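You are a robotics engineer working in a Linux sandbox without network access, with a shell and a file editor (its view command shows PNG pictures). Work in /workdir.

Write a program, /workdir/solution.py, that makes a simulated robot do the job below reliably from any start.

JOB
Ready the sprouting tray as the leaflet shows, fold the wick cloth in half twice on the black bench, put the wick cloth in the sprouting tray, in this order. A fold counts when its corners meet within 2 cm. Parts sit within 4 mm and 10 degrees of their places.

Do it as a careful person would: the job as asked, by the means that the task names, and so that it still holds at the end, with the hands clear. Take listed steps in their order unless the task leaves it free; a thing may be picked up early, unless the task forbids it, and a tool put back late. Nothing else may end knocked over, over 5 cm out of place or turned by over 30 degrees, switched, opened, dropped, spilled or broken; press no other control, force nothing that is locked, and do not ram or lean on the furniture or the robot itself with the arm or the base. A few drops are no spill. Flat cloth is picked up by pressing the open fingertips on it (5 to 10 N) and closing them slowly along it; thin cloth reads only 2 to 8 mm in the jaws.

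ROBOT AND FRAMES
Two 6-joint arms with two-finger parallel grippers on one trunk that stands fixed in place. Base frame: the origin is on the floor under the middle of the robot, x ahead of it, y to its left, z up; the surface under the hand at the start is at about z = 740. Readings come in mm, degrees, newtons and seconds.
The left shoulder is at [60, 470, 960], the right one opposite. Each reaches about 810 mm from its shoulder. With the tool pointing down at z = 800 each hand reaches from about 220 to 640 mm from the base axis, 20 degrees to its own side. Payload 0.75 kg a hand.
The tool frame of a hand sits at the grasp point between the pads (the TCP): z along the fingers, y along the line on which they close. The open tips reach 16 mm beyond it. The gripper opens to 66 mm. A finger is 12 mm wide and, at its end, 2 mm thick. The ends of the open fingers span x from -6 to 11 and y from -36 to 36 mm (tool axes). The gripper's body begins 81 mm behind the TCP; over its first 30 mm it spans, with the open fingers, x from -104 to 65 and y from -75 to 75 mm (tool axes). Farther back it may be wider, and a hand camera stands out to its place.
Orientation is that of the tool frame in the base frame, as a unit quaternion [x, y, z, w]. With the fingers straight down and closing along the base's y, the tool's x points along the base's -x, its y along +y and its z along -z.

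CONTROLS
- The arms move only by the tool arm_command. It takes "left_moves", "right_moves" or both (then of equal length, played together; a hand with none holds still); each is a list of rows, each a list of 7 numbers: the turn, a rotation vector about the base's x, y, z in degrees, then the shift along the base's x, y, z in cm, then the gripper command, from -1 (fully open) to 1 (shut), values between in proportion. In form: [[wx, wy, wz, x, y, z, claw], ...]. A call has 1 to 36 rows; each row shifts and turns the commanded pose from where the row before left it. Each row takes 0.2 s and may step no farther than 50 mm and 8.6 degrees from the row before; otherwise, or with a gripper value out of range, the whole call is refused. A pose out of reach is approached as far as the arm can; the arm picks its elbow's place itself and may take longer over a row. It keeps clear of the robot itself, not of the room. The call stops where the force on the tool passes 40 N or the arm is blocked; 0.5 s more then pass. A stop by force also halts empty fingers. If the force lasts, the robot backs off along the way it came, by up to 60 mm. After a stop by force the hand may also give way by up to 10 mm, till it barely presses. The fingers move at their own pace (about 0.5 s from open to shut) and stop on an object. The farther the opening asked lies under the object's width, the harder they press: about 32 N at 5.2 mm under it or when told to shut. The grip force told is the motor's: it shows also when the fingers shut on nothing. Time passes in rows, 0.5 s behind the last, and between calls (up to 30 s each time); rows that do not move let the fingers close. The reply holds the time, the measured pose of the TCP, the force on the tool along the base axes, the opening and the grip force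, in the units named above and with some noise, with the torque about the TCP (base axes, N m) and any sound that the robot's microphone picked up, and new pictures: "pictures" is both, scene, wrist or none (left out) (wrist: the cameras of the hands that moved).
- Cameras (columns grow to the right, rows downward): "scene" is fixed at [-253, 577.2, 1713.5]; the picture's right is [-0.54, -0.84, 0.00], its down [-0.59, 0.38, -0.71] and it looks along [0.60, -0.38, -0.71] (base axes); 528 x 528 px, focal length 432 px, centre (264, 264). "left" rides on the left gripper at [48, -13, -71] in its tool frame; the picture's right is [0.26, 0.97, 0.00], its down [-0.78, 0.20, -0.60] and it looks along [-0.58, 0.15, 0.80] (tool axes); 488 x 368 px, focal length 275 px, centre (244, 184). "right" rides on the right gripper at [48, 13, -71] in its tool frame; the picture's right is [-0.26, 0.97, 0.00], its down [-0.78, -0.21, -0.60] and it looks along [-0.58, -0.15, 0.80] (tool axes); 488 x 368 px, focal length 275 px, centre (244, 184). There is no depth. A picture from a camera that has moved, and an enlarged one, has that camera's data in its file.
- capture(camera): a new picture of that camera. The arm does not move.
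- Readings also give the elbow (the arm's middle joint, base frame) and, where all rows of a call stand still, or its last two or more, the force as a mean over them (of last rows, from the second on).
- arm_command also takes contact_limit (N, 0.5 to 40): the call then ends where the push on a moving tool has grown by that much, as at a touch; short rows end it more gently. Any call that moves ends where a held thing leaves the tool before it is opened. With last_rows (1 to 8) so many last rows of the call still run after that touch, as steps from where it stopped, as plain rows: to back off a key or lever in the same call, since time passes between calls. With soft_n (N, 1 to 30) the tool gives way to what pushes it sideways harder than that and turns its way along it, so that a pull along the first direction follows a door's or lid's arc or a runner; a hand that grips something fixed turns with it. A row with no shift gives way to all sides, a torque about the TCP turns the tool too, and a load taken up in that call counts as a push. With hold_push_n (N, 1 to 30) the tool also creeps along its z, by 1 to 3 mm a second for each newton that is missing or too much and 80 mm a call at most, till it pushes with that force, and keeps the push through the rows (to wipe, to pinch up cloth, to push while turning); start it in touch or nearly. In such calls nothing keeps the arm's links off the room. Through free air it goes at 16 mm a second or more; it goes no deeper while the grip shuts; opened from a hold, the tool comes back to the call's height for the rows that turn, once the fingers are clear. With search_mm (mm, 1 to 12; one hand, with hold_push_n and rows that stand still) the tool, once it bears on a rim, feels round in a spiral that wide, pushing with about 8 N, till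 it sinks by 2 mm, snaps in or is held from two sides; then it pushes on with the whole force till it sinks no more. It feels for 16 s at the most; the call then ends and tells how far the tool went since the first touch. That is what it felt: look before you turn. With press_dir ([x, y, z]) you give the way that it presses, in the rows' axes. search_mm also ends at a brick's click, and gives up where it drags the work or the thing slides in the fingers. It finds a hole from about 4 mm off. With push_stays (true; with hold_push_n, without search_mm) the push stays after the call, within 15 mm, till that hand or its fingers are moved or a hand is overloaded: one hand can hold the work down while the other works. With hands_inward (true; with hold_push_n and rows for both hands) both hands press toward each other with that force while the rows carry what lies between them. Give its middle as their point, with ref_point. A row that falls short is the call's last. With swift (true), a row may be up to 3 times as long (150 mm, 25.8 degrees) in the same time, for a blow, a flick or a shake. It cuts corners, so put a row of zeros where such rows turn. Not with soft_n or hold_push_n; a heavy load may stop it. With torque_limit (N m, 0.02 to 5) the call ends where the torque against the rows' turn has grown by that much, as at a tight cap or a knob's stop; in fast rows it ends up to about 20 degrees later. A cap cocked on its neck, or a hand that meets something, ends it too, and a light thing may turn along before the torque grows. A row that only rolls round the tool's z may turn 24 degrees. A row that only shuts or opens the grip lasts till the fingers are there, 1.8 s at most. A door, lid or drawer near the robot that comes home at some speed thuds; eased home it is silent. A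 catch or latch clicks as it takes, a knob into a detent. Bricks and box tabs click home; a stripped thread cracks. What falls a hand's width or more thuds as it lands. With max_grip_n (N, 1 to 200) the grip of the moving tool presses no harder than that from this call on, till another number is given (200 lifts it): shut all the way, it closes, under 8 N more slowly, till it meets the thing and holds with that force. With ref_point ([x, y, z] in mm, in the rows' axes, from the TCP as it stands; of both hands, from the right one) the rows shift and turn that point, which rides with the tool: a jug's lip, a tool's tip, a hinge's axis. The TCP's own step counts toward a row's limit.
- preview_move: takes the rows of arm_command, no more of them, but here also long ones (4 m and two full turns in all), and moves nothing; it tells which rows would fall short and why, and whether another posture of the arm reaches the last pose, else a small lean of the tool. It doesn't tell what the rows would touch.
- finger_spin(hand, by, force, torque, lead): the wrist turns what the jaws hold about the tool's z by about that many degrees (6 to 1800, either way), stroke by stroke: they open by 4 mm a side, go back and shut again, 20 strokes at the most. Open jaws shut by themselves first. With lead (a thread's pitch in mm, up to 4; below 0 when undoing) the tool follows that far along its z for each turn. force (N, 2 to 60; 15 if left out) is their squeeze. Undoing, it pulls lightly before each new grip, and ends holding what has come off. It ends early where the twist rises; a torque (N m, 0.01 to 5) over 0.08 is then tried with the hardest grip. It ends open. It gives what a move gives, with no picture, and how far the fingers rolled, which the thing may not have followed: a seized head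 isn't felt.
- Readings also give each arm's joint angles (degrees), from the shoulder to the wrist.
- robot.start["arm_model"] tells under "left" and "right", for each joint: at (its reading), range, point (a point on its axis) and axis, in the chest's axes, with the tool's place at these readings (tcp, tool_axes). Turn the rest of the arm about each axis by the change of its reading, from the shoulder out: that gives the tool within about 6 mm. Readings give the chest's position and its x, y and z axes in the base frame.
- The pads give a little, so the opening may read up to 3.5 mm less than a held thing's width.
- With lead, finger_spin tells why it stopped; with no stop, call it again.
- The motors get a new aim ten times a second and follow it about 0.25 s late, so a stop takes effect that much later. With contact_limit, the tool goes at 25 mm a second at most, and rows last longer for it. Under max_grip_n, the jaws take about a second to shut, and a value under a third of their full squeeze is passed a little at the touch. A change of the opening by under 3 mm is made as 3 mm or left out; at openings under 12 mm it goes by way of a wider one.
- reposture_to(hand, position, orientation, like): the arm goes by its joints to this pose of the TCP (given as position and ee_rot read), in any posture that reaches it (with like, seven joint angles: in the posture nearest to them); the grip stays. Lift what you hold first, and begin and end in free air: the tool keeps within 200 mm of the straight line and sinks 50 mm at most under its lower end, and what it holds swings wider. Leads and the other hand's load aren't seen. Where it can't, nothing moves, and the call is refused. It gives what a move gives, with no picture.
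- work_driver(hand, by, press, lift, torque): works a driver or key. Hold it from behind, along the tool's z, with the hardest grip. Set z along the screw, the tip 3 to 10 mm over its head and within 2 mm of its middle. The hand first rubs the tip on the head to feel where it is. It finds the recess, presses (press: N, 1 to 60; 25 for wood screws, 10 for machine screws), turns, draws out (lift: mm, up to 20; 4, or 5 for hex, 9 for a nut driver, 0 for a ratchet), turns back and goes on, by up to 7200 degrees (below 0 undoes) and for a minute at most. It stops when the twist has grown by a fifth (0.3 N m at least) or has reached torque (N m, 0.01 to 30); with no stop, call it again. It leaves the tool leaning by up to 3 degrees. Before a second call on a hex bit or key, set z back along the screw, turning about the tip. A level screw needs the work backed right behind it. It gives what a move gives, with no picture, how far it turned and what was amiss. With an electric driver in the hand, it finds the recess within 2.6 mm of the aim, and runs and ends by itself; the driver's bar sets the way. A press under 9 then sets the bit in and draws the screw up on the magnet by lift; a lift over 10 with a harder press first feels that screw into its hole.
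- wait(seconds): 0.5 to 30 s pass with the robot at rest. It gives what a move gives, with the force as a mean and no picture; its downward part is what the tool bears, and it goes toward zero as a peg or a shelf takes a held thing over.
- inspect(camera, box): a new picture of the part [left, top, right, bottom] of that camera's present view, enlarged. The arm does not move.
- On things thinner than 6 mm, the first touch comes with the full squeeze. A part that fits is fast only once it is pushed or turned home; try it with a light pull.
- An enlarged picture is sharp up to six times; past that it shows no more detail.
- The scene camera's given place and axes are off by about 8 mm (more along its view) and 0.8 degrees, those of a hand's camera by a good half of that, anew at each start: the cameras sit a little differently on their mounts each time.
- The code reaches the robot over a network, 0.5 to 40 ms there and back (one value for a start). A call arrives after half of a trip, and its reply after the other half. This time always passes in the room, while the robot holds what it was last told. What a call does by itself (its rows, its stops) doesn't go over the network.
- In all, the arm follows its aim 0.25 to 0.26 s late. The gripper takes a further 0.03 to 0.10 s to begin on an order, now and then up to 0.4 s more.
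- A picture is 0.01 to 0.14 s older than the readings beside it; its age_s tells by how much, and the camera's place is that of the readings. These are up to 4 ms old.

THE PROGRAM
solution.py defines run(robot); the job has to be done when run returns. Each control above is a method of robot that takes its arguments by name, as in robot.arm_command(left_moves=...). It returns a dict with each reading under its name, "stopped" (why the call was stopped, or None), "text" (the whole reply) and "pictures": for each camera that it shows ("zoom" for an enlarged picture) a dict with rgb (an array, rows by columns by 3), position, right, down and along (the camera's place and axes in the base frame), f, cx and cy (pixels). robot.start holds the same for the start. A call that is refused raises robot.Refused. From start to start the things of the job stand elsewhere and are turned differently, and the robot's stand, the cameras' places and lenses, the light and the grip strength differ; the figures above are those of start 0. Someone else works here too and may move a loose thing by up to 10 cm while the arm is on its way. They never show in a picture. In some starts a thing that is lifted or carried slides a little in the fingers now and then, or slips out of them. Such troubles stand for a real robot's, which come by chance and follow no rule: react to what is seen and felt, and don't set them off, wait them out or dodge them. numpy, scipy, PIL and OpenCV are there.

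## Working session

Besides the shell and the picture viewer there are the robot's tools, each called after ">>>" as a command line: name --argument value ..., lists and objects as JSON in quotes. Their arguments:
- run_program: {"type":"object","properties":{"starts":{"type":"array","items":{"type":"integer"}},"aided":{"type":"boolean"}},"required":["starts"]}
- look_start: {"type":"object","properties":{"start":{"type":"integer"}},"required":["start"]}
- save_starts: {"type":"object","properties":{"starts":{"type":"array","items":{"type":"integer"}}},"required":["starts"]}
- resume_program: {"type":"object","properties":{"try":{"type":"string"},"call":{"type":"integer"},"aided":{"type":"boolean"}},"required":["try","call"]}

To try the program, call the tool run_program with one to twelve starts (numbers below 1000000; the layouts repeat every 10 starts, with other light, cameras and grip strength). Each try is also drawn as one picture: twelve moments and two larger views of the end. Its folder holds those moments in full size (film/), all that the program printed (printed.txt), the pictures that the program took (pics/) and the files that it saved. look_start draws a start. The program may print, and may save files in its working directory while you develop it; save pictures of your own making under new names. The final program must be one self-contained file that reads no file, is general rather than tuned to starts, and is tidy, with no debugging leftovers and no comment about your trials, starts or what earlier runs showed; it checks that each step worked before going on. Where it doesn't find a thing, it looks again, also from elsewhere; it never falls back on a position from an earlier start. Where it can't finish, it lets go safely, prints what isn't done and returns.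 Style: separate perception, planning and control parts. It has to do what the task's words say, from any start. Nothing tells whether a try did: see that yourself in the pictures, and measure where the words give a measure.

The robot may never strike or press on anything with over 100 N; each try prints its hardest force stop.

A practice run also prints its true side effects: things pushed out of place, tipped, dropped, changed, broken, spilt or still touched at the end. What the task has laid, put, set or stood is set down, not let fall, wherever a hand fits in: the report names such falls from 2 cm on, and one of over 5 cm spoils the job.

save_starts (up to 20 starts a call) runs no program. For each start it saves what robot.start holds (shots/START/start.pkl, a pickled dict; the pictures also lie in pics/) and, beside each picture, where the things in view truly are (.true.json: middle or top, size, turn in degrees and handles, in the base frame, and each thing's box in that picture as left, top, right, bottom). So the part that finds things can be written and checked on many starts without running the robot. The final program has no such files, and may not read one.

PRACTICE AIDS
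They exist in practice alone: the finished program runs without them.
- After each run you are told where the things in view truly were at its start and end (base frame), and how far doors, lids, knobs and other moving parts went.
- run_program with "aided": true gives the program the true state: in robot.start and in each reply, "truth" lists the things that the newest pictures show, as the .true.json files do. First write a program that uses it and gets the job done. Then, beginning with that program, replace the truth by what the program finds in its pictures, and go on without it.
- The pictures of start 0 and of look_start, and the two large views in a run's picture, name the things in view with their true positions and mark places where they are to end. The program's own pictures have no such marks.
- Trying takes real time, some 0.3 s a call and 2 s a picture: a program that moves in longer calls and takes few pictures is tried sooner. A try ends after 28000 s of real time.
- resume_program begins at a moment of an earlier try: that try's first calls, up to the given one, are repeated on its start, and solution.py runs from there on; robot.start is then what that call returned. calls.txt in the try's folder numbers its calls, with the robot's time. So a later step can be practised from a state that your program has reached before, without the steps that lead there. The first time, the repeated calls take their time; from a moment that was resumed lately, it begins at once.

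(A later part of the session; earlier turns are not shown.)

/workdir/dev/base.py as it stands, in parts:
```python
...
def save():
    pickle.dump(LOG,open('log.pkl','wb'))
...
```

```bash
cd /workdir && for d in runs/0[6-9][0-9]* runs/1[0-2]*; do if grep -q "closed" $d/notes.txt 2>/dev/null; then echo "== $d"; grep -E "overhang|closed|\] at |half|\] in " $d/notes.txt | cut -c1-150 | tail -6; grep -A12 "closed" $d/notes.txt | grep TRUE | tail -1| cut -c1-150;  fi; done | tail -230
```

```text
== runs/060_start3
[195 286s]   overhang left [242.1 124.1 741.5] 268.00 [286.  120.6 741.5] 25.87
[196 286s]   overhang right [241.2 -28.2 741.5] 265.00 [283.  -25.5 741.5] 23.79
[201 292s] at [-7.8  1.8 -0.8  0.5  0.3 -1.2] [-10.9   8.7  11.7]
[202 292s] at [-13.8   1.5  -2.   -0.2   0.8   1.5] [-12.1 -13.4  13.8]
[204 294s] closed 2.00 [-0.5  0.2 -0.8  0.2 -0.1 -0.4]
[205 294s] closed 1.60 [-2.   3.7 -0.9  0.8  0.2  0.8]
[223 324s]    TRUE [[527,-43,741],[504,-34,744],[515,-38,742],[516,-44,741]] top 767 open 0.28 spread 25
== runs/061_start3
[205 294s] closed 2.00 [-1.7  3.  -1.3  0.4 -0.   0.6]
[237 355s]   overhang right [ 265.7 -146.5  741.5] 266.00 [ 284.  -145.2  741.5] 0.26
[247 368s]   overhang right [ 248.6 -146.6  741.5] 266.00 [ 284.  -144.5  741.5] 17.36
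[258 382s]   overhang right [ 237.9 -148.9  741.5] 266.00 [ 284.  -144.2  741.5] 28.13
[262 387s] at [-12.7  -5.7  -2.6  -0.7   0.9   0.4] [-17.4 -16.   21. ]
[264 394s] closed 4.00 [-2.5  0.3 -1.3 -0.1 -0.3  0.6]
[278 411s]    TRUE [[541,-458,745],[524,-466,750],[524,-455,747],[539,-455,746]] top 772 open 0.25 spread 19
== runs/062_start17
[214 316s] closed (array([-0.6, -3. , -0.5]), 2.9) (array([ 0. ,  0.1, -1.7]), 1.3)
[240 372s]   overhang right [ 266.6 -173.8  741.5] 266.00 [ 284.  -171.8  741.5] -0.62
[249 386s]   overhang right [ 259.3 -173.8  741.5] 266.50 [ 284.5 -168.3  741.5] 7.20
[258 400s]   overhang right [ 238.2 -178.   741.5] 266.00 [ 284.  -164.5  741.5] 27.81
[263 405s] at [-11.7  -2.9  -2.1]
[265 407s] closed (array([-1.3,  0.4, -1.6]), 2.4)
[272 427s]    TRUE [[622,-451,746],[613,-452,756],[626,-466,756],[621,-463,745]] top 771 open 0.28 spread 19
== runs/063_start17
[28 35s] in place 1.00
[49 77s]   overhang left [246.9 106.5 741.5] 270.00 [288.  105.4 741.5] 23.07
[50 77s]   overhang right [241.7 -14.8 741.5] 264.00 [282.  -13.3 741.5] 22.32
[59 83s] at [-8.1  1.  -1.1] [-14.7   0.5  -1.7]
[62 85s] closed (array([-0.3, -0.8, -0.6]), 1.5) (array([-1.5,  0.8, -0.6]), 1.3)
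[76 116s]    TRUE [[545,2,741],[497,-5,745],[529,-17,742],[530,-19,741]] top 764 open 0.30 spread 49
== runs/071_start17
[52 84s]   overhang left [254.9 135.  741.5] 270.00 [288.  132.9 741.5] 15.13
[53 84s]   overhang right [251.5 -14.  741.5] 264.50 [282.5 -13.5 741.5] 12.98
[63 103s]   overhang left [243.7 141.7 741.5] 270.00 [288.  129.  741.5] 26.26
[64 103s]   overhang right [238.3 -18.6 741.5] 265.00 [283.  -13.6 741.5] 26.71
[73 109s] at [-8.2  1.4 -0.8] [-14.9  -0.   -0.8]
[76 120s] closed (array([ 2.5, -0.1, -0.2]), 2.2) (array([-1.5,  2. ,  0. ]), 2.2)
[90 153s]    TRUE [[550,-40,741],[523,-26,753],[534,-41,747],[545,-36,742]] top 779 open 0.27 spread 30
== runs/073_start17
[59 109s] at [-8.5  1.6 -1.4] [-15.5  -0.7  -1.8]
[63 112s] half [-7.6 12.5 -0.1] [-13.9 -14.5  -2.2]
[66 114s] closed (array([-7.6, 12.7, -0.2]), 1.8) (array([-13.8, -14.5,  -1.8]), 1.5)
[78 132s]    TRUE [[549,-19,741],[534,-19,747],[541,-21,742],[545,-16,742]] top 768 open 0.27 spread 15
== runs/074_start17
[58 109s] at [-4.3  0.4 -1.3] [-11.5  -1.1  -2.2]
[61 111s] half [-5.2 11.4 -0.4] [-11.9 -14.5  -2.1]
[64 117s] closed (array([-5. , 11.7,  0.7]), 4.4) (array([-11.7, -14.9,  -1.3]), 0.0)
== runs/075_start17
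[58 109s] at [-4.8  0.9 -1.8] [-10.8   0.2  -1.1]
[61 110s] half [-5.4 10.3 -0.8] [-11.2 -10.   -1.5]
[64 112s] in [ 0.4  3.7 -3. ] [-5.6 -1.4 -1.7]
[67 113s] closed (array([256.2, 108. , 739.5]), 2.0) (array([244.4,  12.3, 740. ]), 2.0)
== runs/076_start17
[58 109s] at [-1.5  1.  -0.3] [-7.8 -1.6 -1.9]
[61 111s] half [-2.4 10.6  1.3] [ -8.9 -13.   -2.8]
[64 112s] in [ 3.1  3.8 -2.2] [-1.6 -2.8 -2.1]
[67 114s] closed (array([260.3, 113.1, 743.7]), 2.0) (array([248.7,   7.4, 742.7]), 1.8)
== runs/077_start17
[58 109s] at [-6.3  2.4 -2.1] [-13.7  -2.1  -2.8]
[61 111s] half [-6.8 11.2 -1.7] [-12.1 -13.6  -3.2]
[64 113s] in [-1.3  5.6 -3.8] [-9.8 -3.4 -2.8]
[67 114s] closed (array([254.1, 106.5, 735.4]), 1.8) (array([240.3,  14.8, 736.4]), 1.3)
== runs/078_start17
[67 113s] closed (array([258. , 108. , 743.9]), 2.0) (array([247.7,  11.3, 743.4]), 2.0)
[102 172s]   overhang right [ 244.5 -171.5  741.5] 266.00 [ 284.  -171.5  741.5] 21.48
[106 177s] at [-7.  -1.1 -2.6]
[108 179s] half [ -8.7 -11.4  -1. ]
[110 181s] in [ 0.7 -1.6  0. ]
[112 182s] closed (array([ 261.8, -142.3,  750.9]), 2.4)
[114 188s]    TRUE [[417,-271,792],[420,-287,801],[421,-263,796],[415,-272,789]] top 801 open 0.25 spread 24
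== runs/079_start17
[58 109s] at [-4.2  0.7 -1. ] [-11.7   0.8  -1.8]
[61 110s] half [-4.2  9.4 -0.2] [-13.2  -9.4  -3.4]
[64 112s] in [1.8 7.7 2.9] [-3.3 -2.7  0.7]
[67 118s] closed (array([261.7, 112.5, 748.4]), 2.2) (array([250.1,  12.2, 745.2]), 2.0)
[76 133s]    TRUE [[533,-20,741],[522,-3,779],[526,-2,779],[525,-17,742]] top 781 open 0.25 spread 20
== runs/080_start17
[99 178s]   overhang right [ 269.  -162.7  741.5] 266.50 [ 284.5 -160.3  741.5] -2.49
[107 191s]   overhang right [ 234.5 -171.2  741.5] 266.00 [ 284.  -161.5  741.5] 31.51
[113 196s] at [-7.7 -3.9 -2. ]
[115 198s] half [ -7.6 -13.3  -0.2]
[117 199s] in [-1.9 -6.4  0.2]
[119 200s] closed (array([ 244.8, -141.6,  738. ]), 2.2)
[129 216s]    TRUE [[606,-438,745],[588,-468,754],[610,-451,762],[583,-448,745]] top 772 open 0.24 spread 35
== runs/091_start6
[88 121s] closed (array([237.6, 128.2, 742.2]), 0.0) (array([264.9,   0.9, 745.3]), 0.0)
[92 128s]   overhang left [230.8 132.3 741.5] 259.00 [277.  119.6 741.5] 28.16
[93 128s]   overhang right [260.7 -26.7 741.5] 267.50 [285.5 -23.7 741.5] 6.78
[103 146s]   overhang right [256.7 -39.4 741.5] 268.00 [286.  -37.5 741.5] 11.30
[115 167s]   overhang left [258.5 126.6 741.5] 258.00 [276.  121.9 741.5] -0.47
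[116 167s]   overhang right [249.5 -23.6 741.5] 267.00 [285.  -19.  741.5] 17.52
[115 167s]    TRUE [[487,-41,741],[256,-6,669],[253,-1,671],[491,-14,741]] top 755 open 0.42 spread 238
== runs/092_start6
[102 165s]   overhang right [240.9 -27.4 741.5] 267.00 [285.  -21.6 741.5] 26.13
[111 170s] at [-13.    4.   -1.3] [-1.2 -0.3 -1.3]
[114 172s] half [-12.8  12.2  -0.8] [ 1.1 -8.7  0.7]
[117 173s] in [-7.7  5.9  2.4] [ 1.7 -3.3 -1.2]
[120 179s] closed (array([249.4, 111. , 748.8]), 2.2) (array([256.3,   2.7, 742.3]), 2.2)
[143 210s] in place 1.00
[129 194s]    TRUE [[545,-15,741],[523,1,759],[532,-11,779],[539,-14,742]] top 788 open 0.26 spread 27
== runs/093_start8
[92 151s]   overhang right [ 243.7 -108.5  741.5] 266.50 [284.5 -98.6 741.5] 22.82
[102 156s] at [-10.7   1.   -1.2] [-7.7 -1.2 -2.2]
[105 158s] half [-9.9 10.7 -0.1] [-5.4 -9.7 -0.2]
[108 159s] in [-5.6  3.6 -0.9] [-5.3 -5.1 -2.3]
[111 160s] closed (array([242.7,  19.2, 736.6]), 1.9) (array([251.3, -81.1, 742.7]), 1.9)
[134 191s] in place 0.83
[120 174s]    TRUE [[536,25,769],[528,41,741],[532,42,742],[531,35,774]] top 780 open 0.27 spread 18
== runs/094_start16
[93 150s]   overhang right [243.2 -73.  741.5] 269.50 [287.5 -68.2 741.5] 26.31
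[103 155s] at [-9.3  1.3 -1.7] [-2.1 -1.3 -0.7]
[106 156s] half [-9.3 10.9 -2.3] [ -0.7 -10.6   1.2]
[109 158s] in [-4.2  3.4  0.4] [ 0.4 -4.3 -1.3]
[112 159s] closed (array([245.7,  47.6, 739.8]), 1.7) (array([255.5, -49.8, 740.9]), 2.1)
[132 188s] in place 1.00
[124 176s]    TRUE [[529,69,748],[522,57,741],[529,60,741],[528,70,744]] top 774 open 0.28 spread 14
== runs/095_start9
[91 151s]   overhang right [243.1 -81.7 741.5] 266.00 [284.  -76.7 741.5] 22.93
[99 157s] at [-8.8  0.1 -2.1] [-4.8 -1.5 -2.2]
[102 158s] half [-8.9  8.  -1.1] [ -4.3 -11.1  -1.1]
[105 160s] in [-3.1  3.2 -2. ] [-0.1 -4.2 -2.3]
[108 161s] closed (array([247. ,  36.2, 738.1]), 1.8) (array([256.4, -58.4, 743.3]), 2.0)
[128 191s] in place 0.83
[120 178s]    TRUE [[544,38,753],[535,42,741],[543,43,742],[529,46,743]] top 773 open 0.26 spread 17
== runs/100_start1
[282 395s] half [-4.7 11.5 -0.6] [ -6.6 -11.1   0. ]
[285 396s] in [-0.4  5.  -0.7] [-5.8 -7.1 -1.8]
[288 397s] closed (array([240. ,   3.5, 737.9]), 8.9) (array([247.6, -97. , 746.9]), 2.4)
[315 440s] in place 0.50
[320 449s] in place 0.67
[331 467s] in place 1.00
[300 420s]    TRUE [[539,4,757],[529,31,741],[533,32,742],[546,29,748]] top 771 open 0.24 spread 29
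== runs/101_start2
[218 310s]   overhang right [ 241.7 -108.   741.5] 267.00 [285.  -97.  741.5] 25.30
[230 316s] at [-7.1  0.2 -1.2] [-8.  -1.4 -1.1]
[233 317s] half [-8.1  8.3 -1. ] [-8.1 -9.9 -1.1]
[236 319s] in [-2.5  3.2 -0.3] [-2.8 -3.3  1.7]
[239 324s] closed (array([253.3,  25. , 741.3]), 1.5) (array([251.7, -76.9, 746. ]), 7.0)
[259 355s] in place 1.00
[251 342s]    TRUE [[464,-74,745],[528,42,741],[528,42,742],[563,1,743]] top 778 open 0.26 spread 132
== runs/102_start2
[219 315s]   overhang right [ 242.3 -102.7  741.5] 267.00 [285.  -92.  741.5] 24.74
[230 321s] at [-10.9  -0.3  -0.6] [-8.2 -3.  -1.3]
[233 322s] half [-9.8  8.5 -0.8] [ -7.7 -12.8   0. ]
[236 324s] in [-5.4  2.   2.2] [-2.6 -5.4 -0.8]
[239 329s] closed (array([251.3,  27.7, 746.4]), 1.8) (array([252.6, -74.4, 742.7]), 8.5)
[259 359s] in place 0.83
[254 349s]    TRUE [[545,30,750],[520,49,741],[524,52,742],[548,42,741]] top 768 open 0.27 spread 31
== runs/103_start2
[220 311s]   overhang right [ 251.8 -104.1  741.5] 267.50 [285.5 -95.6 741.5] 15.72
[231 316s] at [-7.6 -0.6 -1.2] [-8.2 -1.6 -2. ]
[234 318s] half [-8.6  6.8 -0.4] [ -7.  -10.9  -1.1]
[237 320s] in [-0.   2.   4.2] [-3.8 -4.3 -1.1]
[240 321s] closed (array([253.4,  25.4, 744. ]), 1.7) (array([256.8, -77.1, 747.4]), 1.7)
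[260 352s] in place 1.00
[253 339s]    TRUE [[531,49,753],[530,44,741],[534,44,742],[537,49,744]] top 765 open 0.27 spread 9
== runs/104_start14
[251 358s]   overhang right [250.1 -93.1 741.5] 264.50 [282.5 -85.  741.5] 14.40
[257 363s] at [-6.   2.  -2.6] [-6.5 -2.8 -1.6]
[260 365s] half [-3.6 12.8 -1.4] [ -6.3 -12.5  -0. ]
[263 367s] in [-1.2  4.6 -3.9] [-1.  -6.1 -1.5]
[266 368s] closed (array([252.7,  30.7, 742.2]), 1.7) (array([256.9, -68.5, 747. ]), 2.0)
[286 398s] in place 1.00
[278 386s]    TRUE [[550,40,741],[527,37,741],[533,36,741],[551,35,741]] top 763 open 0.27 spread 24
== runs/105_start15
[210 328s]   overhang right [ 255.3 -104.7  741.5] 266.00 [284.  -96.1 741.5] 10.75
[218 334s] at [-7.8  0.6 -1.3] [-4.1  0.5 -0.5]
[221 336s] half [-7.4  9.1 -1.4] [-3.6 -6.9  1.3]
[224 338s] in [2.3 2.8 4.8] [-1.2 -2.3 -0.9]
[227 339s] closed (array([252.4,  18.2, 745.1]), 1.8) (array([258.7, -76.8, 747.3]), 1.8)
[247 369s] in place 0.86
[239 357s]    TRUE [[540,31,747],[533,34,741],[538,35,742],[527,30,745]] top 766 open 0.26 spread 13
== runs/106_start26
[208 307s]   overhang right [248.8 -62.9 741.5] 267.00 [285.  -57.1 741.5] 18.21
[216 313s] at [-9.4  2.3 -1.5] [-5.9 -0.3 -1.6]
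[219 314s] half [-7.4 12.5 -0.5] [-3.1 -8.7  0.1]
[222 315s] in [-6.4  4.9 -1.4] [-2.9 -2.8 -2.1]
[225 316s] closed (array([250.3,  62.1, 744.6]), 1.9) (array([257.5, -38. , 745.9]), 1.9)
[245 347s] in place 1.00
[237 334s]    TRUE [[537,61,759],[520,68,741],[529,69,741],[517,61,743]] top 775 open 0.26 spread 20
== runs/107_start18
[198 293s]   overhang right [249.7 -92.7 741.5] 266.00 [284.  -87.  741.5] 16.25
[204 298s] at [-6.3  1.1 -2. ] [-6.2 -1.8 -1.9]
[207 300s] half [-5.5 10.3 -1.6] [ -3.8 -10.4  -0.3]
[210 301s] in [-0.2  3.5 -0.8] [-3.3 -5.2 -1.7]
[213 302s] closed (array([260.9,  33.6, 747.5]), 2.0) (array([255.6, -69.1, 746.8]), 2.1)
[233 334s] in place 1.00
[225 321s]    TRUE [[520,44,744],[523,43,741],[527,43,741],[520,38,743]] top 765 open 0.28 spread 9
```

```bash
cd /workdir && sed -n 1,400p src/50*.py 2>/dev/null | head -420; ls src
```

```text
# ============================================================================
# Control: moving the hands
# ============================================================================

PLAY = np.array([0.27, 0.72, 0.38, 0.15, 0.18, 0.1])     # a joint's lag behind its command, by friction
STIFFNESS = np.array([0.75, 4.0, 3.5, 0.18, 0.65, 0.18])  # N m per degree
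FAST, STEADY, SLOW = 38.0, 18.0, 6.0                      # mm per row
SHUT = 0.0
OUT_OF_REACH = "out of reach"


def span(a, b):
    """How far apart two poses are, with a degree counting as 5.5 mm."""
    step = difference(b, a)
    return max(np.linalg.norm(step[:3]), 5.5 * np.linalg.norm(step[3:]), 1e-3)


def spaced(routes, speed):
    """Poses, one for each row, along routes that are travelled together with a gentle start and stop."""
    legs = np.max([[span(a, b) for a, b in zip(route, route[1:])] for route in routes], 0)
    marks = np.r_[0.0, np.cumsum(legs)]
    count = int(np.ceil(marks[-1] / speed)) + (marks[-1] > 0.6 * speed) + (marks[-1] > 3 * speed)
    pace = np.minimum(np.minimum(np.arange(count) + 0.7, count - 0.5 - np.arange(count)) / 2.0, 1.0)
    rows = [[] for _ in routes]
    for done in np.cumsum(pace) / pace.sum() * marks[-1]:
        leg = min(np.searchsorted(marks, done) - 1, len(legs) - 1)
        for route, poses in zip(routes, rows):
            poses.append(nudged(route[leg], difference(route[leg + 1], route[leg]) * (done - marks[leg]) / legs[leg]))
    return rows


class Hand:
    """One arm with its gripper and camera. All its poses are true ones, not readings."""

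    def __init__(self, body, side):
        self.body, self.side = body, side
        self.sign = 1.0 if side == "left" else -1.0
        self.model = ArmModel(body.robot.start, side)
        self.slack = np.zeros(6)      # where in the friction's play each joint's command lies
        self.sag = np.zeros(6)        # what is added to the commands to bear the load
        self.strain = np.zeros(6)     # how far the commands lie beyond something that the hand presses on
        self.load = 0.0
        self.aperture = FULL_OPENING
        self.read(body.robot.start)

    def read(self, reply):
        rough = np.array(reply[self.side + "_joint angles"], float)[ArmModel.JOINTS]
        joints = self.model.refined(rough, stated_tool(reply, self.side))
        if self.strain.any():
            self.strain = self.strain - (joints - self.joints)
        self.joints = joints
        self.opening = float(reply[self.side + "_width"])
        note(setattr(self, "force", np.array(reply[self.side + "_ft_force"], float)))

    @property
    def pose(self):
        return self.model.true_pose(self.joints)

    @property
    def tip(self):
        return carry(self.pose, FINGERTIP)

    def commands(self, poses):
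        """Joint commands, from the present one on, that overcome friction and load along the poses."""
        joints, slack = self.joints, self.slack
        commands = [joints + slack + self.sag + self.strain]
        for pose in poses:
            previous, joints = joints, self.model.reading_for(pose, joints)
            slack = np.clip(slack + 8.0 * (joints - previous), -PLAY, PLAY)
            lever = np.degrees(self.model.forward(joints, True)[1][2]) / 1000.0
            self.sag = self.load * lever / STIFFNESS
            commands.append(joints + slack + self.sag)
        self.slack = slack
        return commands

    def can_follow(self, *poses):
        """Whether the robot would go through the poses, which it does not where it would come too near itself."""
        joints = [self.joints]
        for pose in poses:
            joints.append(self.model.reading_for(pose, joints[-1]))
        aims = [self.model.forward(each) for each in joints]
        rows = [self.body.row(difference(b, a), self.aperture) for a, b in zip(aims, aims[1:])]
        return "fall short" not in self.body.robot.preview_move(**{self.side + "_moves": rows})["text"]

    def picture(self, data):
        picture = Picture(data, self.pose @ self.model.mount)
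        picture.tool, picture.joints = self.pose, self.joints
        picture.hide_fingers(self.opening)
        return picture

    def look(self, window=None):
        """A new picture; with a window (left, top, right, bottom) an enlarged one."""
        if window is None:
            return self.picture(self.body.call("capture", camera=self.side)["pictures"][self.side])
        box = [int(edge) for edge in window]
        return self.picture(self.body.call("inspect", camera=self.side, box=box)["pictures"]["zoom"])

    def move(self, *poses, speed=FAST, **options):
        return self.body.move({self: poses}, speed, **options)

    def shift(self, vector, speed=STEADY, **options):
        return self.move(shifted(self.pose, vector), speed=speed, **options)

    def set_opening(self, opening, rows=1):
        self.body.set_openings({self: opening}, rows)

    def settle(self, pose, point=FINGERTIP, level=1.8, height=2.5):
        """Bring a point that rides with the tool to where it is in the pose; the wrist does the last of it."""
        goal = carry(pose, point)
        for attempt in range(6):
            now = self.pose
            miss = goal - carry(now, point)
            askew = np.linalg.norm(difference(pose, now)[3:])
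            lenience = 1.0 + 0.15 * attempt
            if abs(miss[2]) > height * lenience or np.linalg.norm(miss[:2]) > 4.0 or askew > 2.0 * lenience:
                stopped = self.move(pose, speed=STEADY)
            elif np.linalg.norm(miss[:2]) > level * lenience:
                wrist = now[:3, 3] - self.model.hand_length * now[:3, 2]
                lever = carry(now, point) - wrist
                step = np.r_[miss[:2], -(miss[:2] @ lever[:2]) / lever[2]]
                turn = np.degrees(np.cross(lever, step)) / (lever @ lever)
                stopped = self.move(turned(now, turn, wrist), speed=STEADY)
            else:
                return True
            if stopped:
                break
        return False


class Body:
    """Both hands, and the calls to the robot."""

    def __init__(self, robot):
        self.robot = robot
        self.hands = {side: Hand(self, side) for side in ("left", "right")}

    def call(self, control, **arguments):
        reply = getattr(self.robot, control)(**arguments)
        for hand in self.hands.values():
            if hand.side + "_position" in reply:
                hand.read(reply)
        return reply

    def move(self, routes, speed=FAST, **options):
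        """Move hands together through their poses, passing over rows that lie just out of reach.

        Returns why the move was stopped, or None.
        """
        tracks = dict(zip(routes, spaced([[hand.pose, *poses] for hand, poses in routes.items()], speed)))
        for _ in range(4):
            stopped = self.follow(tracks, **options)
            if stopped != OUT_OF_REACH:
                break
            gaps = sum(np.array([span(hand.pose, pose) for pose in poses]) for hand, poses in tracks.items())
            if gaps[-1] < 25.0:
                return None
            tracks = {hand: poses[min(gaps.argmin() + 2, len(poses) - 1):] for hand, poses in tracks.items()}
        return stopped

    def follow(self, tracks, pressing=False, opening=None, **options):
        """Move hands together through poses that lie a row apart, in free air or pressing on something.

        If an opening is given, the fingers go to it on the way.
        """
        before = {hand: hand.joints for hand in tracks}
        steps, goals = {}, {}
        for hand, poses in tracks.items():
            commands = hand.commands(poses)
            goals[hand] = commands[-1] - hand.slack - hand.sag
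            aims = [hand.model.forward(joints) for joints in commands]
            steps[hand] = np.array([difference(b, a) for a, b in zip(aims, aims[1:])])
        pieces = np.max([np.maximum(np.linalg.norm(s[:, :3], axis=1) / 49.0, np.linalg.norm(s[:, 3:], axis=1) / 8.4)
                         for s in steps.values()], 0).astype(int) + 1
        rows = {}
        for hand, some in steps.items():
            widths = np.linspace(hand.aperture, hand.aperture if opening is None else opening, pieces.sum() + 1)
            rows[hand] = list(map(self.row, np.repeat(some / pieces[:, None], pieces, 0), widths[1:]))
            hand.aperture = widths[-1]
        stopped = self.send(rows, **options)
        for hand, joints in before.items():
            moved = hand.joints - joints
            short = np.zeros(6) if stopped else goals[hand] - hand.joints
            hand.strain = short * pressing
            stuck = (np.abs(moved) < 0.08) & (not pressing)
            hand.slack = np.where(stuck, np.clip(hand.slack + short, -0.85 * PLAY, 0.85 * PLAY), hand.slack)
        return stopped

    def set_openings(self, openings, count=1):
        rows = {hand: [self.row(np.zeros(6), width) for width in np.linspace(hand.aperture, opening, count + 1)[1:]]
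                for hand, opening in openings.items()}
        for hand, opening in openings.items():
            hand.aperture = opening
        self.send(rows)
        if any(opening == SHUT and hand.opening > 60 for hand, opening in openings.items()):
            self.call("wait", seconds=0.5)

    def pinch(self, hands, push):
        """Press the open fingertips on what is under them and close them slowly along it."""
        for _ in range(3):
            for hand in hands:
                hand.load = -push
            self.follow({hand: [hand.pose] * 2 for hand in hands}, pressing=True)
            count = max(int((max(hand.opening for hand in hands) - 14.0) / 7.0) + 1, 1)
            rows = {}
            for hand in hands:
                widths = np.linspace(hand.opening, min(hand.opening, 14.0), count + 1)[1:]
                rows[hand] = [self.row(np.zeros(6), width) for width in (*widths, SHUT)]
            stopped = self.send(rows)
            for hand in hands:
                hand.load, hand.aperture = 0.0, max(hand.opening, 12.0) if stopped else SHUT
            if not stopped:
                return

    def send(self, rows, **options):
        for first in range(0, len(next(iter(rows.values()))), 36):
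            moves = {hand.side + "_moves": some[first:first + 36] for hand, some in rows.items()}
            reply = self.call("arm_command", **moves, **options)
            stopped = reply["stopped"] or (OUT_OF_REACH if OUT_OF_REACH in reply["text"] else None)
            if stopped:
                for hand in rows:
                    hand.slack, hand.sag, hand.strain = np.zeros((3, 6))
                return stopped
        return None

    @staticmethod
    def row(step, opening):
        claw = np.clip(1.0 - 2.0 * opening / FULL_OPENING, -1.0, 1.0)
        return [float(value) for value in (*step[3:], *(step[:3] / 10.0), claw)]


00_geometry.py
10_model.py
20_vision.py
30_things.py
40_cloth.py
50_control.py
60_plan.py
70_parts.py
80_cloth.py
90_run.py
```

```bash
cd /workdir && for d in runs/09[0-9]* runs/10[0-9]*; do if grep -q "closed" $d/notes.txt 2>/dev/null; then echo "== $d"; grep -E "overhang|closed|TRUE|pinched|lean" $d/notes.txt | grep -B7 -A4 "closed" | cut -c1-130 | tail -12;  fi; done
```

```text
== runs/091_start6
[70 112s]   overhang right [247.9 -30.5 741.5] 268.00 [286.  -21.2 741.5] 20.08
[74 112s]   lean 42.00 -6.00
[75 112s]   lean 42.00 3.00
[78 118s]    TRUE [[524,-14,741],[251,-12,700],[248,-12,712],[527,16,741]] top 755 open 0.47 spread 280
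[79 118s]    TRUE [[524,-14,741],[251,-12,700],[249,-12,712],[527,16,741]] top 755 open 0.47 spread 279
[81 118s]    TRUE [[524,-14,741],[252,-12,700],[249,-12,711],[527,16,741]] top 755 open 0.47 spread 279
[84 120s]    TRUE [[524,-14,741],[250,-12,701],[244,-12,713],[527,16,741]] top 755 open 0.47 spread 284
[88 121s] closed (array([237.6, 128.2, 742.2]), 0.0) (array([264.9,   0.9, 745.3]), 0.0)
[92 128s]    TRUE [[522,-15,741],[258,-15,696],[249,-15,707],[524,13,741]] top 755 open 0.46 spread 276
[92 128s]   overhang left [230.8 132.3 741.5] 259.00 [277.  119.6 741.5] 28.16
[93 128s]   overhang right [260.7 -26.7 741.5] 267.50 [285.5 -23.7 741.5] 6.78
[102 146s]    TRUE [[508,-40,741],[254,-27,687],[249,-27,695],[511,-11,741]] top 755 open 0.45 spread 262
== runs/092_start6
[102 165s]   overhang right [240.9 -27.4 741.5] 267.00 [285.  -21.6 741.5] 26.13
[106 165s]   lean 42.00 -6.00
[107 165s]   lean 42.00 3.00
[110 170s]    TRUE [[545,-15,741],[249,-13,732],[247,-13,731],[539,-15,742]] top 755 open 0.51 spread 298
[113 172s]    TRUE [[545,-15,741],[252,-8,745],[246,-9,746],[539,-15,742]] top 758 open 0.52 spread 299
[116 173s]    TRUE [[545,-15,741],[252,-3,744],[244,-10,756],[539,-15,742]] top 758 open 0.52 spread 301
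[119 179s]    TRUE [[545,-15,741],[261,4,747],[244,-11,762],[539,-15,742]] top 764 open 0.52 spread 301
[120 179s] closed (array([249.4, 111. , 748.8]), 2.2) (array([256.3,   2.7, 742.3]), 2.2)
[123 190s]    TRUE [[546,-15,741],[467,0,836],[475,-7,858],[540,-14,742]] top 858 open 0.28 spread 80
[124 190s]    TRUE [[546,-15,741],[467,0,835],[475,-7,857],[540,-14,742]] top 857 open 0.28 spread 80
[126 192s]    TRUE [[546,-15,741],[515,2,792],[524,-10,811],[540,-14,742]] top 811 open 0.25 spread 35
[129 194s]    TRUE [[545,-15,741],[523,1,759],[532,-11,779],[539,-14,742]] top 788 open 0.26 spread 27
== runs/093_start8
[92 151s]   overhang right [ 243.7 -108.5  741.5] 266.50 [284.5 -98.6 741.5] 22.82
[96 151s]   lean 42.00 -6.00
[98 151s]   lean 42.00 0.00
[101 156s]    TRUE [[236,38,723],[535,39,741],[540,38,741],[240,41,730]] top 756 open 0.52 spread 304
[104 158s]    TRUE [[232,38,739],[535,38,741],[540,38,741],[238,40,742]] top 756 open 0.52 spread 308
[107 159s]    TRUE [[236,29,740],[534,39,741],[539,38,741],[239,35,744]] top 756 open 0.51 spread 303
[110 160s]    TRUE [[236,25,743],[533,39,741],[538,38,741],[238,31,751]] top 759 open 0.51 spread 302
[111 160s] closed (array([242.7,  19.2, 736.6]), 1.9) (array([251.3, -81.1, 742.7]), 1.9)
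[114 171s]    TRUE [[478,10,843],[528,41,741],[532,42,742],[475,20,849]] top 857 open 0.27 spread 63
[117 173s]    TRUE [[526,24,803],[528,41,741],[532,42,742],[521,34,808]] top 812 open 0.26 spread 19
[118 173s]    TRUE [[527,24,803],[528,41,741],[532,42,742],[521,34,808]] top 812 open 0.26 spread 19
[120 174s]    TRUE [[536,25,769],[528,41,741],[532,42,742],[531,35,774]] top 780 open 0.27 spread 18
== runs/094_start16
[92 150s]   overhang left [239.3  73.3 741.5] 267.50 [285.5  70.3 741.5] 28.20
[93 150s]   overhang right [243.2 -73.  741.5] 269.50 [287.5 -68.2 741.5] 26.31
[98 150s]   lean 36.00 -8.00
[99 150s]   lean 42.00 3.00
[105 156s]    TRUE [[237,69,742],[539,48,741],[546,49,742],[245,71,744]] top 759 open 0.52 spread 310
[108 158s]    TRUE [[241,63,745],[539,48,741],[546,49,742],[247,67,750]] top 756 open 0.52 spread 305
[111 159s]    TRUE [[241,57,749],[534,51,741],[543,51,741],[246,60,756]] top 759 open 0.51 spread 302
[112 159s] closed (array([245.7,  47.6, 739.8]), 1.7) (array([255.5, -49.8, 740.9]), 2.1)
[115 170s]    TRUE [[479,29,848],[522,56,741],[530,58,741],[467,44,846]] top 859 open 0.28 spread 65
[116 170s]    TRUE [[480,28,848],[522,56,741],[530,58,741],[467,44,846]] top 859 open 0.28 spread 65
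[118 173s]    TRUE [[523,43,769],[522,56,740],[530,58,742],[508,56,767]] top 777 open 0.27 spread 22
[121 174s]    TRUE [[525,46,769],[522,56,741],[530,58,742],[514,59,766]] top 774 open 0.27 spread 17
== runs/095_start9
[90 151s]   overhang left [238.5  61.1 741.5] 266.00 [284.   59.6 741.5] 27.54
[91 151s]   overhang right [243.1 -81.7 741.5] 266.00 [284.  -76.7 741.5] 22.93
[94 151s]   lean 42.00 -3.00
[95 151s]   lean 42.00 3.00
[101 158s]    TRUE [[238,61,745],[540,45,741],[547,47,742],[246,63,747]] top 758 open 0.53 spread 309
[104 160s]    TRUE [[241,58,746],[540,45,741],[547,47,742],[247,61,749]] top 757 open 0.52 spread 306
[107 161s]    TRUE [[242,52,750],[536,47,741],[544,48,741],[247,55,756]] top 762 open 0.51 spread 302
[108 161s] closed (array([247. ,  36.2, 738.1]), 1.8) (array([256.4, -58.4, 743.3]), 2.0)
[111 172s]    TRUE [[480,22,854],[530,50,741],[538,52,741],[469,35,853]] top 861 open 0.26 spread 71
[114 175s]    TRUE [[529,33,774],[530,50,741],[538,52,742],[515,44,773]] top 777 open 0.26 spread 24
[117 176s]    TRUE [[538,39,768],[530,51,741],[538,53,742],[525,45,767]] top 773 open 0.26 spread 15
[120 178s]    TRUE [[544,38,753],[535,42,741],[543,43,742],[529,46,743]] top 773 open 0.26 spread 17
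== runs/100_start1
[269 388s]   overhang right [ 244.8 -123.   741.5] 260.50 [ 278.5 -113.1  741.5] 15.68
[272 388s]   lean 42.00 -3.00
[275 388s]   lean 42.00 -3.00
[278 394s]    TRUE [[238,25,724],[533,37,741],[538,38,742],[238,26,734]] top 756 open 0.51 spread 300
[281 395s]    TRUE [[238,22,736],[534,37,741],[538,38,742],[238,27,751]] top 758 open 0.52 spread 300
[284 396s]    TRUE [[241,15,736],[534,37,741],[538,38,742],[239,23,753]] top 758 open 0.51 spread 299
[287 397s]    TRUE [[249,4,739],[531,36,741],[535,36,742],[238,21,755]] top 758 open 0.52 spread 297
[288 397s] closed (array([240. ,   3.5, 737.9]), 8.9) (array([247.6, -97. , 746.9]), 2.4)
[291 408s]    TRUE [[470,4,832],[525,39,741],[529,40,742],[474,18,856]] top 856 open 0.25 spread 69
[294 411s]    TRUE [[514,9,754],[524,38,741],[528,39,742],[518,26,775]] top 775 open 0.24 spread 33
[295 411s]    TRUE [[515,9,754],[524,38,741],[528,39,742],[518,26,775]] top 775 open 0.24 spread 33
[297 416s]    TRUE [[525,7,761],[524,38,741],[528,39,742],[524,33,772]] top 772 open 0.24 spread 32
== runs/101_start2
[218 310s]   overhang right [ 241.7 -108.   741.5] 267.00 [285.  -97.  741.5] 25.30
[223 310s]   lean 36.00 -8.00
[226 310s]   lean 42.00 -3.00
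[229 316s]    TRUE [[245,55,716],[534,34,741],[539,33,741],[241,44,728]] top 755 open 0.50 spread 298
[232 317s]    TRUE [[238,52,723],[534,34,741],[537,34,741],[236,38,738]] top 755 open 0.51 spread 301
[235 319s]    TRUE [[238,52,723],[534,34,741],[537,34,741],[243,32,736]] top 759 open 0.51 spread 300
[238 324s]    TRUE [[237,50,723],[534,35,741],[535,35,742],[242,26,741]] top 765 open 0.49 spread 298
[239 324s] closed (array([253.3,  25. , 741.3]), 1.5) (array([251.7, -76.9, 746. ]), 7.0)
[242 336s]    TRUE [[418,-94,770],[527,40,741],[528,41,742],[477,-4,839]] top 844 open 0.26 spread 174
[245 339s]    TRUE [[458,-82,763],[525,45,741],[526,45,742],[526,-9,757]] top 783 open 0.24 spread 144
[248 340s]    TRUE [[455,-76,750],[525,45,741],[526,45,742],[534,-5,758]] top 782 open 0.24 spread 140
[251 342s]    TRUE [[464,-74,745],[528,42,741],[528,42,742],[563,1,743]] top 778 open 0.26 spread 132
== runs/102_start2
[219 315s]   overhang right [ 242.3 -102.7  741.5] 267.00 [285.  -92.  741.5] 24.74
[223 315s]   lean 42.00 -6.00
[226 315s]   lean 42.00 -3.00
[229 321s]    TRUE [[240,43,722],[537,35,741],[542,36,742],[240,51,739]] top 755 open 0.53 spread 302
[232 322s]    TRUE [[235,44,741],[536,35,741],[542,36,742],[241,51,748]] top 755 open 0.52 spread 307
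[235 324s]    TRUE [[235,42,751],[536,35,741],[541,36,742],[242,47,756]] top 758 open 0.52 spread 306
[238 329s]    TRUE [[235,37,754],[536,35,741],[540,37,742],[243,42,762]] top 762 open 0.51 spread 305
[239 329s] closed (array([251.3,  27.7, 746.4]), 1.8) (array([252.6, -74.4, 742.7]), 8.5)
[242 341s]    TRUE [[484,-2,848],[524,39,741],[528,41,742],[478,10,851]] top 854 open 0.26 spread 62
[245 343s]    TRUE [[536,-5,764],[523,40,741],[528,42,742],[527,6,767]] top 771 open 0.25 spread 48
[248 345s]    TRUE [[539,-11,765],[523,40,741],[528,42,742],[537,5,767]] top 778 open 0.25 spread 54
[251 347s]    TRUE [[543,26,759],[520,49,741],[524,52,742],[541,37,765]] top 769 open 0.27 spread 33
== runs/103_start2
[219 311s]   overhang left [244.2  55.  741.5] 269.50 [287.5  49.7 741.5] 25.26
[220 311s]   overhang right [ 251.8 -104.1  741.5] 267.50 [285.5 -95.6 741.5] 15.72
[225 311s]   lean 36.00 -8.00
[227 311s]   lean 42.00 0.00
[233 318s]    TRUE [[240,48,750],[542,34,741],[547,33,741],[245,47,750]] top 760 open 0.50 spread 307
[236 320s]    TRUE [[246,44,760],[542,34,741],[547,33,741],[249,43,760]] top 763 open 0.50 spread 301
[239 321s]    TRUE [[247,40,763],[536,35,741],[541,34,741],[249,39,763]] top 763 open 0.49 spread 294
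[240 321s] closed (array([253.4,  25.4, 744. ]), 1.7) (array([256.8, -77.1, 747.4]), 1.7)
[243 333s]    TRUE [[476,15,857],[532,39,741],[536,38,741],[470,21,853]] top 857 open 0.27 spread 68
[246 336s]    TRUE [[525,20,775],[530,39,741],[534,38,741],[517,25,771]] top 775 open 0.26 spread 21
[249 337s]    TRUE [[529,33,771],[530,40,741],[534,40,741],[526,32,768]] top 771 open 0.26 spread 11
[252 339s]    TRUE [[531,49,753],[530,43,741],[534,44,742],[537,49,744]] top 765 open 0.27 spread 9
== runs/104_start14
[250 358s]   overhang left [245.9  59.7 741.5] 266.50 [284.5  54.9 741.5] 20.64
[251 358s]   overhang right [250.1 -93.1 741.5] 264.50 [282.5 -85.  741.5] 14.40
[252 358s]   lean 42.00 3.00
[253 358s]   lean 42.00 3.00
[259 365s]    TRUE [[246,56,749],[544,31,741],[549,29,741],[251,53,748]] top 756 open 0.51 spread 304
[262 367s]    TRUE [[245,52,751],[544,31,741],[549,29,741],[251,51,752]] top 760 open 0.51 spread 305
[265 368s]    TRUE [[243,44,757],[537,33,741],[543,32,741],[248,44,758]] top 762 open 0.49 spread 300
[266 368s] closed (array([252.7,  30.7, 742.2]), 1.7) (array([256.9, -68.5, 747. ]), 2.0)
[269 379s]    TRUE [[486,6,858],[527,37,741],[533,37,741],[479,13,854]] top 858 open 0.25 spread 59
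[272 382s]    TRUE [[529,12,778],[527,37,741],[533,37,741],[520,18,774]] top 778 open 0.25 spread 25
[275 383s]    TRUE [[533,25,783],[527,38,741],[532,37,741],[522,25,776]] top 783 open 0.26 spread 16
[278 386s]    TRUE [[550,40,741],[527,37,741],[533,36,741],[551,35,741]] top 763 open 0.27 spread 24
== runs/105_start15
[210 328s]   overhang right [ 255.3 -104.7  741.5] 266.00 [284.  -96.1 741.5] 10.75
[213 328s]   lean 42.00 -3.00
[214 328s]   lean 42.00 3.00
[220 336s]    TRUE [[240,44,745],[542,30,741],[548,30,742],[246,43,745]] top 761 open 0.52 spread 308
[223 338s]    TRUE [[246,39,759],[542,30,741],[548,30,742],[250,39,759]] top 763 open 0.51 spread 302
[224 338s]    TRUE [[246,39,760],[542,30,741],[548,30,742],[250,39,759]] top 763 open 0.51 spread 302
[226 339s]    TRUE [[245,36,762],[541,30,741],[547,30,742],[249,35,764]] top 765 open 0.50 spread 302
[227 339s] closed (array([252.4,  18.2, 745.1]), 1.8) (array([258.7, -76.8, 747.3]), 1.8)
[230 350s]    TRUE [[469,5,860],[532,33,741],[538,34,742],[460,14,855]] top 863 open 0.28 spread 81
[231 350s]    TRUE [[468,5,860],[532,33,741],[538,34,742],[460,14,855]] top 863 open 0.28 spread 81
[233 353s]    TRUE [[522,10,779],[533,33,741],[538,35,742],[512,16,776]] top 779 open 0.25 spread 32
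[236 354s]    TRUE [[531,16,779],[533,33,741],[538,35,742],[520,18,773]] top 779 open 0.26 spread 25
== runs/106_start26
[207 307s]   overhang left [246.4  85.9 741.5] 266.50 [284.5  84.1 741.5] 20.09
[208 307s]   overhang right [248.8 -62.9 741.5] 267.00 [285.  -57.1 741.5] 18.21
[211 307s]   lean 42.00 -3.00
[212 307s]   lean 42.00 3.00
[218 314s]    TRUE [[246,83,749],[547,55,741],[553,55,742],[252,83,749]] top 760 open 0.52 spread 308
[221 315s]    TRUE [[246,79,750],[547,55,741],[553,55,742],[253,80,753]] top 761 open 0.51 spread 308
[224 316s]    TRUE [[245,73,755],[530,63,741],[540,62,741],[252,75,760]] top 765 open 0.50 spread 295
[225 316s] closed (array([250.3,  62.1, 744.6]), 1.9) (array([257.5, -38. , 745.9]), 1.9)
[228 327s]    TRUE [[478,34,852],[520,67,741],[529,69,741],[463,47,844]] top 862 open 0.26 spread 70
[231 330s]    TRUE [[517,44,771],[520,67,741],[529,69,741],[498,54,763]] top 779 open 0.25 spread 34
[232 330s]    TRUE [[517,44,771],[520,67,741],[529,69,741],[499,54,763]] top 779 open 0.25 spread 34
[234 332s]    TRUE [[522,51,768],[520,68,741],[529,69,741],[504,58,759]] top 775 open 0.26 spread 27
== runs/107_start18
[199 293s]   lean 42.00 3.00
[200 293s]   lean 42.00 3.00
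[203 298s]    TRUE [[248,59,739],[549,31,741],[554,30,741],[253,57,741]] top 755 open 0.52 spread 307
[206 300s]    TRUE [[251,57,755],[549,31,741],[554,30,741],[255,55,754]] top 758 open 0.52 spread 304
[209 301s]    TRUE [[253,53,761],[549,31,741],[554,30,741],[256,52,760]] top 761 open 0.52 spread 302
[210 301s]    TRUE [[253,53,761],[549,31,741],[554,30,741],[256,51,760]] top 761 open 0.52 spread 302
[212 302s]    TRUE [[253,48,764],[542,29,741],[547,27,741],[257,47,764]] top 764 open 0.50 spread 295
[213 302s] closed (array([260.9,  33.6, 747.5]), 2.0) (array([255.6, -69.1, 746.8]), 2.1)
[216 314s]    TRUE [[476,11,858],[532,35,741],[537,34,741],[469,17,852]] top 858 open 0.28 spread 70
[219 317s]    TRUE [[517,15,775],[523,37,741],[528,38,741],[508,19,771]] top 775 open 0.27 spread 28
[222 319s]    TRUE [[516,25,773],[523,37,741],[528,38,741],[513,23,768]] top 773 open 0.27 spread 21
[225 321s]    TRUE [[520,44,744],[523,43,741],[527,43,741],[520,38,743]] top 765 open 0.28 spread 9
```

```bash
cd /workdir && python3 - <<'E'
from PIL import Image
import numpy as np, cv2
P='runs/130_start32/pics/'
def crop(n,box,s=4,g=1):
    im=np.array(Image.open(P+n).convert('RGB').crop(box)).astype(float)/255
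    im=im**g
    return cv2.resize((im*255).astype(np.uint8),None,fx=s,fy=s,interpolation=cv2.INTER_CUBIC)
a=crop('229_left.png',(160,0,330,120),4,3); b=crop('230_right.png',(190,0,400,120),4,3)
c=crop('245_left.png',(200,0,400,200),3,1); d=crop('246_right.png',(60,30,300,230),3,1)
W=max(a.shape[1]+b.shape[1],c.shape[1]+d.shape[1])
o=np.zeros((480+600,W,3),np.uint8); o[:480,:a.shape[1]+b.shape[1]]=np.hstack([a,b]); o[480:,:c.shape[1]+d.shape[1]]=np.hstack([c,d])
Image.fromarray(o).save('view/a.png')
E
cat src/40_cloth.py
```

```text
# ============================================================================
# Perception: the cloth and the bench's edge
# ============================================================================

CLOTH_Z = BENCH_Z + 1.5
OPEN, HALVED, QUARTERED = (304.0, 304.0), (300.0, 146.0), (146.0, 146.0)


@dataclass
class Cloth:
    """The cloth's outline: a rectangle about the origin of a level frame."""
    pose: np.ndarray
    size: tuple

    @property
    def middle(self):
        return self.pose[:3, 3]

    def corner(self, along, across):
        """The frame of a corner, given by two signs; its x axis points into the cloth."""
        place = [along * self.size[0] / 2, across * self.size[1] / 2, 0.0]
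        return self.pose @ level_frame(place, azimuth_of([-along, -across]))

    def outline(self):
        """Points on the outline, and the direction into the cloth at each."""
        points, inward = [], []
        for axis in (0, 1):
            out, along = np.eye(3)[axis], np.eye(3)[1 - axis]
            count = int(self.size[1 - axis] / 18)
            steps = np.linspace(-1, 1, count)[:, None] * (self.size[1 - axis] / 2 - 12) * along
            for sign in (1, -1):
                points.append(steps + sign * out * self.size[axis] / 2)
                inward.append(np.tile(-sign * out, (count, 1)))
        return np.vstack(points), np.vstack(inward)


def match_outline(pictures, outline, pose, span, turn, gap):
    """Shift and turn an outline till it is bright inside and dark outside, a gap from it.

    Returns its pose, and for each of its points in how many pictures it was in view and was so.
    """
    points, inward = outline
    step = gap * 0.7
    shifts = grid(span * heading(0), span * heading(90), step)
    count = int(np.ceil(np.radians(turn) * np.abs(points).max() / step))
    lights = [cv2.GaussianBlur(colour_features(picture.rgb)[..., 2], (0, 0), 1.0) for picture in pictures]
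    trials = []
    for yaw in np.linspace(-turn, turn, 2 * count + 1):
        trial = pose @ level_frame([0, 0, 0], yaw)
        inner, outer = (carry(trial, points + sign * gap * inward) + shifts[:, None] for sign in (1, -1))
        score = seen = matched = 0
        for picture, light in zip(pictures, lights):
            a, b = picture.project(inner), picture.project(outer)
            shown = picture.shows(a) & picture.shows(b)
            contrast = picture.lookup(light, a) - picture.lookup(light, b) - 0.09
            score = score + (np.clip(contrast, -0.09, 0.12) * shown).sum(1)
            seen, matched = seen + shown, matched + (shown & (contrast > 0))
        best = score.argmax()
        trials.append((score[best], shifted(trial, shifts[best]), seen[best], matched[best]))
    return max(trials, key=lambda trial: trial[0])[1:]


def sight_cloth(pictures, cloth, span, turn):
    """The cloth near where it is believed to be, and the share of its outline that lies as it should."""
    outline = cloth.outline()
    pose, _, _ = match_outline(pictures, outline, cloth.pose, span, turn, 13.0)
    pose, _, _ = match_outline(pictures, outline, pose, 14.0, 5.0, 4.0)
    _, seen, matched = match_outline(pictures, outline, pose, 0.0, 0.0, 12.0)
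    sides = sum(matched[outline[1] @ heading(azimuth) > 0.9].sum() >= 2 for azimuth in (0, 90, 180, 270))
    return Cloth(pose, cloth.size), float(matched.sum() / seen.sum()) if sides >= 3 else 0.0


def outline_share(pictures, cloth):
    """The share of the cloth's outline that the pictures show where it is believed to be."""
    _, seen, matched = match_outline(list(pictures), cloth.outline(), cloth.pose, 0.0, 0.0, 12.0)
    return float(matched.sum() / max(seen.sum(), 1))


def trace_hem(picture, start, along, inward, reach):
    """The line of the cloth's edge over 32 mm from a point near it: a point on it and its direction, or None."""
    steps, offsets = np.arange(4.0, 37.0, 2.0), np.arange(-reach, reach, 0.25)
    pixels = picture.project(start + steps[:, None, None] * along + offsets[:, None] * inward)
    light = picture.sample(pixels).mean(-1)
    slopes = gaussian_filter1d(light, 3.0, axis=1, order=1) * picture.shows(pixels)
    best = slopes.argmax(1)
    clear = (slopes.max(1) > 0.008 * light.max(1)) & (best > 0) & (best < len(offsets) - 1)
    if clear.sum() < 6:
        return None
    slope, offset = theilslopes(offsets[best][clear], steps[clear], method="joint")[:2]
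    if np.sum(clear & (np.abs(offsets[best] - offset - slope * steps) < 1.5)) < 6:
        return None
    return start + offset * inward, along + slope * inward


def sight_corner(picture, corner, span):
    """Where a corner of the cloth is, given its believed frame; None if it is not seen."""
    legs, steps = np.array([heading(45), heading(-45)]), np.arange(4.0, 44.0, 2.0)
    outline = ((legs[:, None] * steps[:, None]).reshape(-1, 3), np.repeat(legs[::-1], len(steps), 0))
    pose, _, _ = match_outline([picture], outline, corner, span, 14.0, 2.5)
    legs = legs @ pose[:3, :3].T
    hems = [trace_hem(picture, pose[:3, 3], along, inward, 8.0) for along, inward in (legs, legs[::-1])]
    if hems[0] is None or hems[1] is None:
        return None
    (first, one_way), (second, other_way) = hems
    return first + one_way * np.cross(second - first, other_way)[2] / np.cross(one_way, other_way)[2]


def sight_hem(picture, point, inward, span):
    """Where the cloth's edge passes the point, else the point itself."""
    along = np.cross(UP, inward)
    hem = trace_hem(picture, point - 20.0 * along, along, inward, span)
    return point if hem is None else hem[0] + 20.0 * hem[1]


def by_far_end(picture, cloth):
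    """The cloth, placed along its length by its far end; the near one looks short where it droops."""
    along = cloth.pose[:3, 0]
    ends = carry(cloth.pose, [[cloth.size[0] / 2, across, 0.0] for across in (42.0, 48.0, 54.0)])
    shift = np.median([(sight_hem(picture, end, -along, 22.0) - end) @ along for end in ends])
    note("  far end", shift)
    return Cloth(shifted(cloth.pose, shift * along), cloth.size)


def sight_bench_edge(picture, point, span, length):
    """The x at which the bench's top ends toward the robot, within a span of the point; None if it is not seen."""
    offsets = np.arange(span, -span, -0.5)
    lines = np.linspace(-length / 2, length / 2, 15)[:, None, None] * heading(90) + offsets[:, None] * heading(0)
    pixels = picture.project(np.r_[point[:2], BENCH_Z] + lines)
    shown = cv2.erode(picture.shows(pixels).astype(np.uint8), np.ones((1, 13))) > 0
    slopes = gaussian_filter1d(colour_features(picture.sample(pixels)), 2.0, axis=1, order=1)
    strength = np.linalg.norm((slopes * shown[..., None]).sum(0), axis=-1) / np.maximum(shown.sum(0), 6)
    peaks = (strength > max(0.012, 0.3 * strength.max())) & (strength > np.roll(strength, -1))
    return float(point[0] + offsets[peaks.argmax()]) if peaks.any() else None
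```

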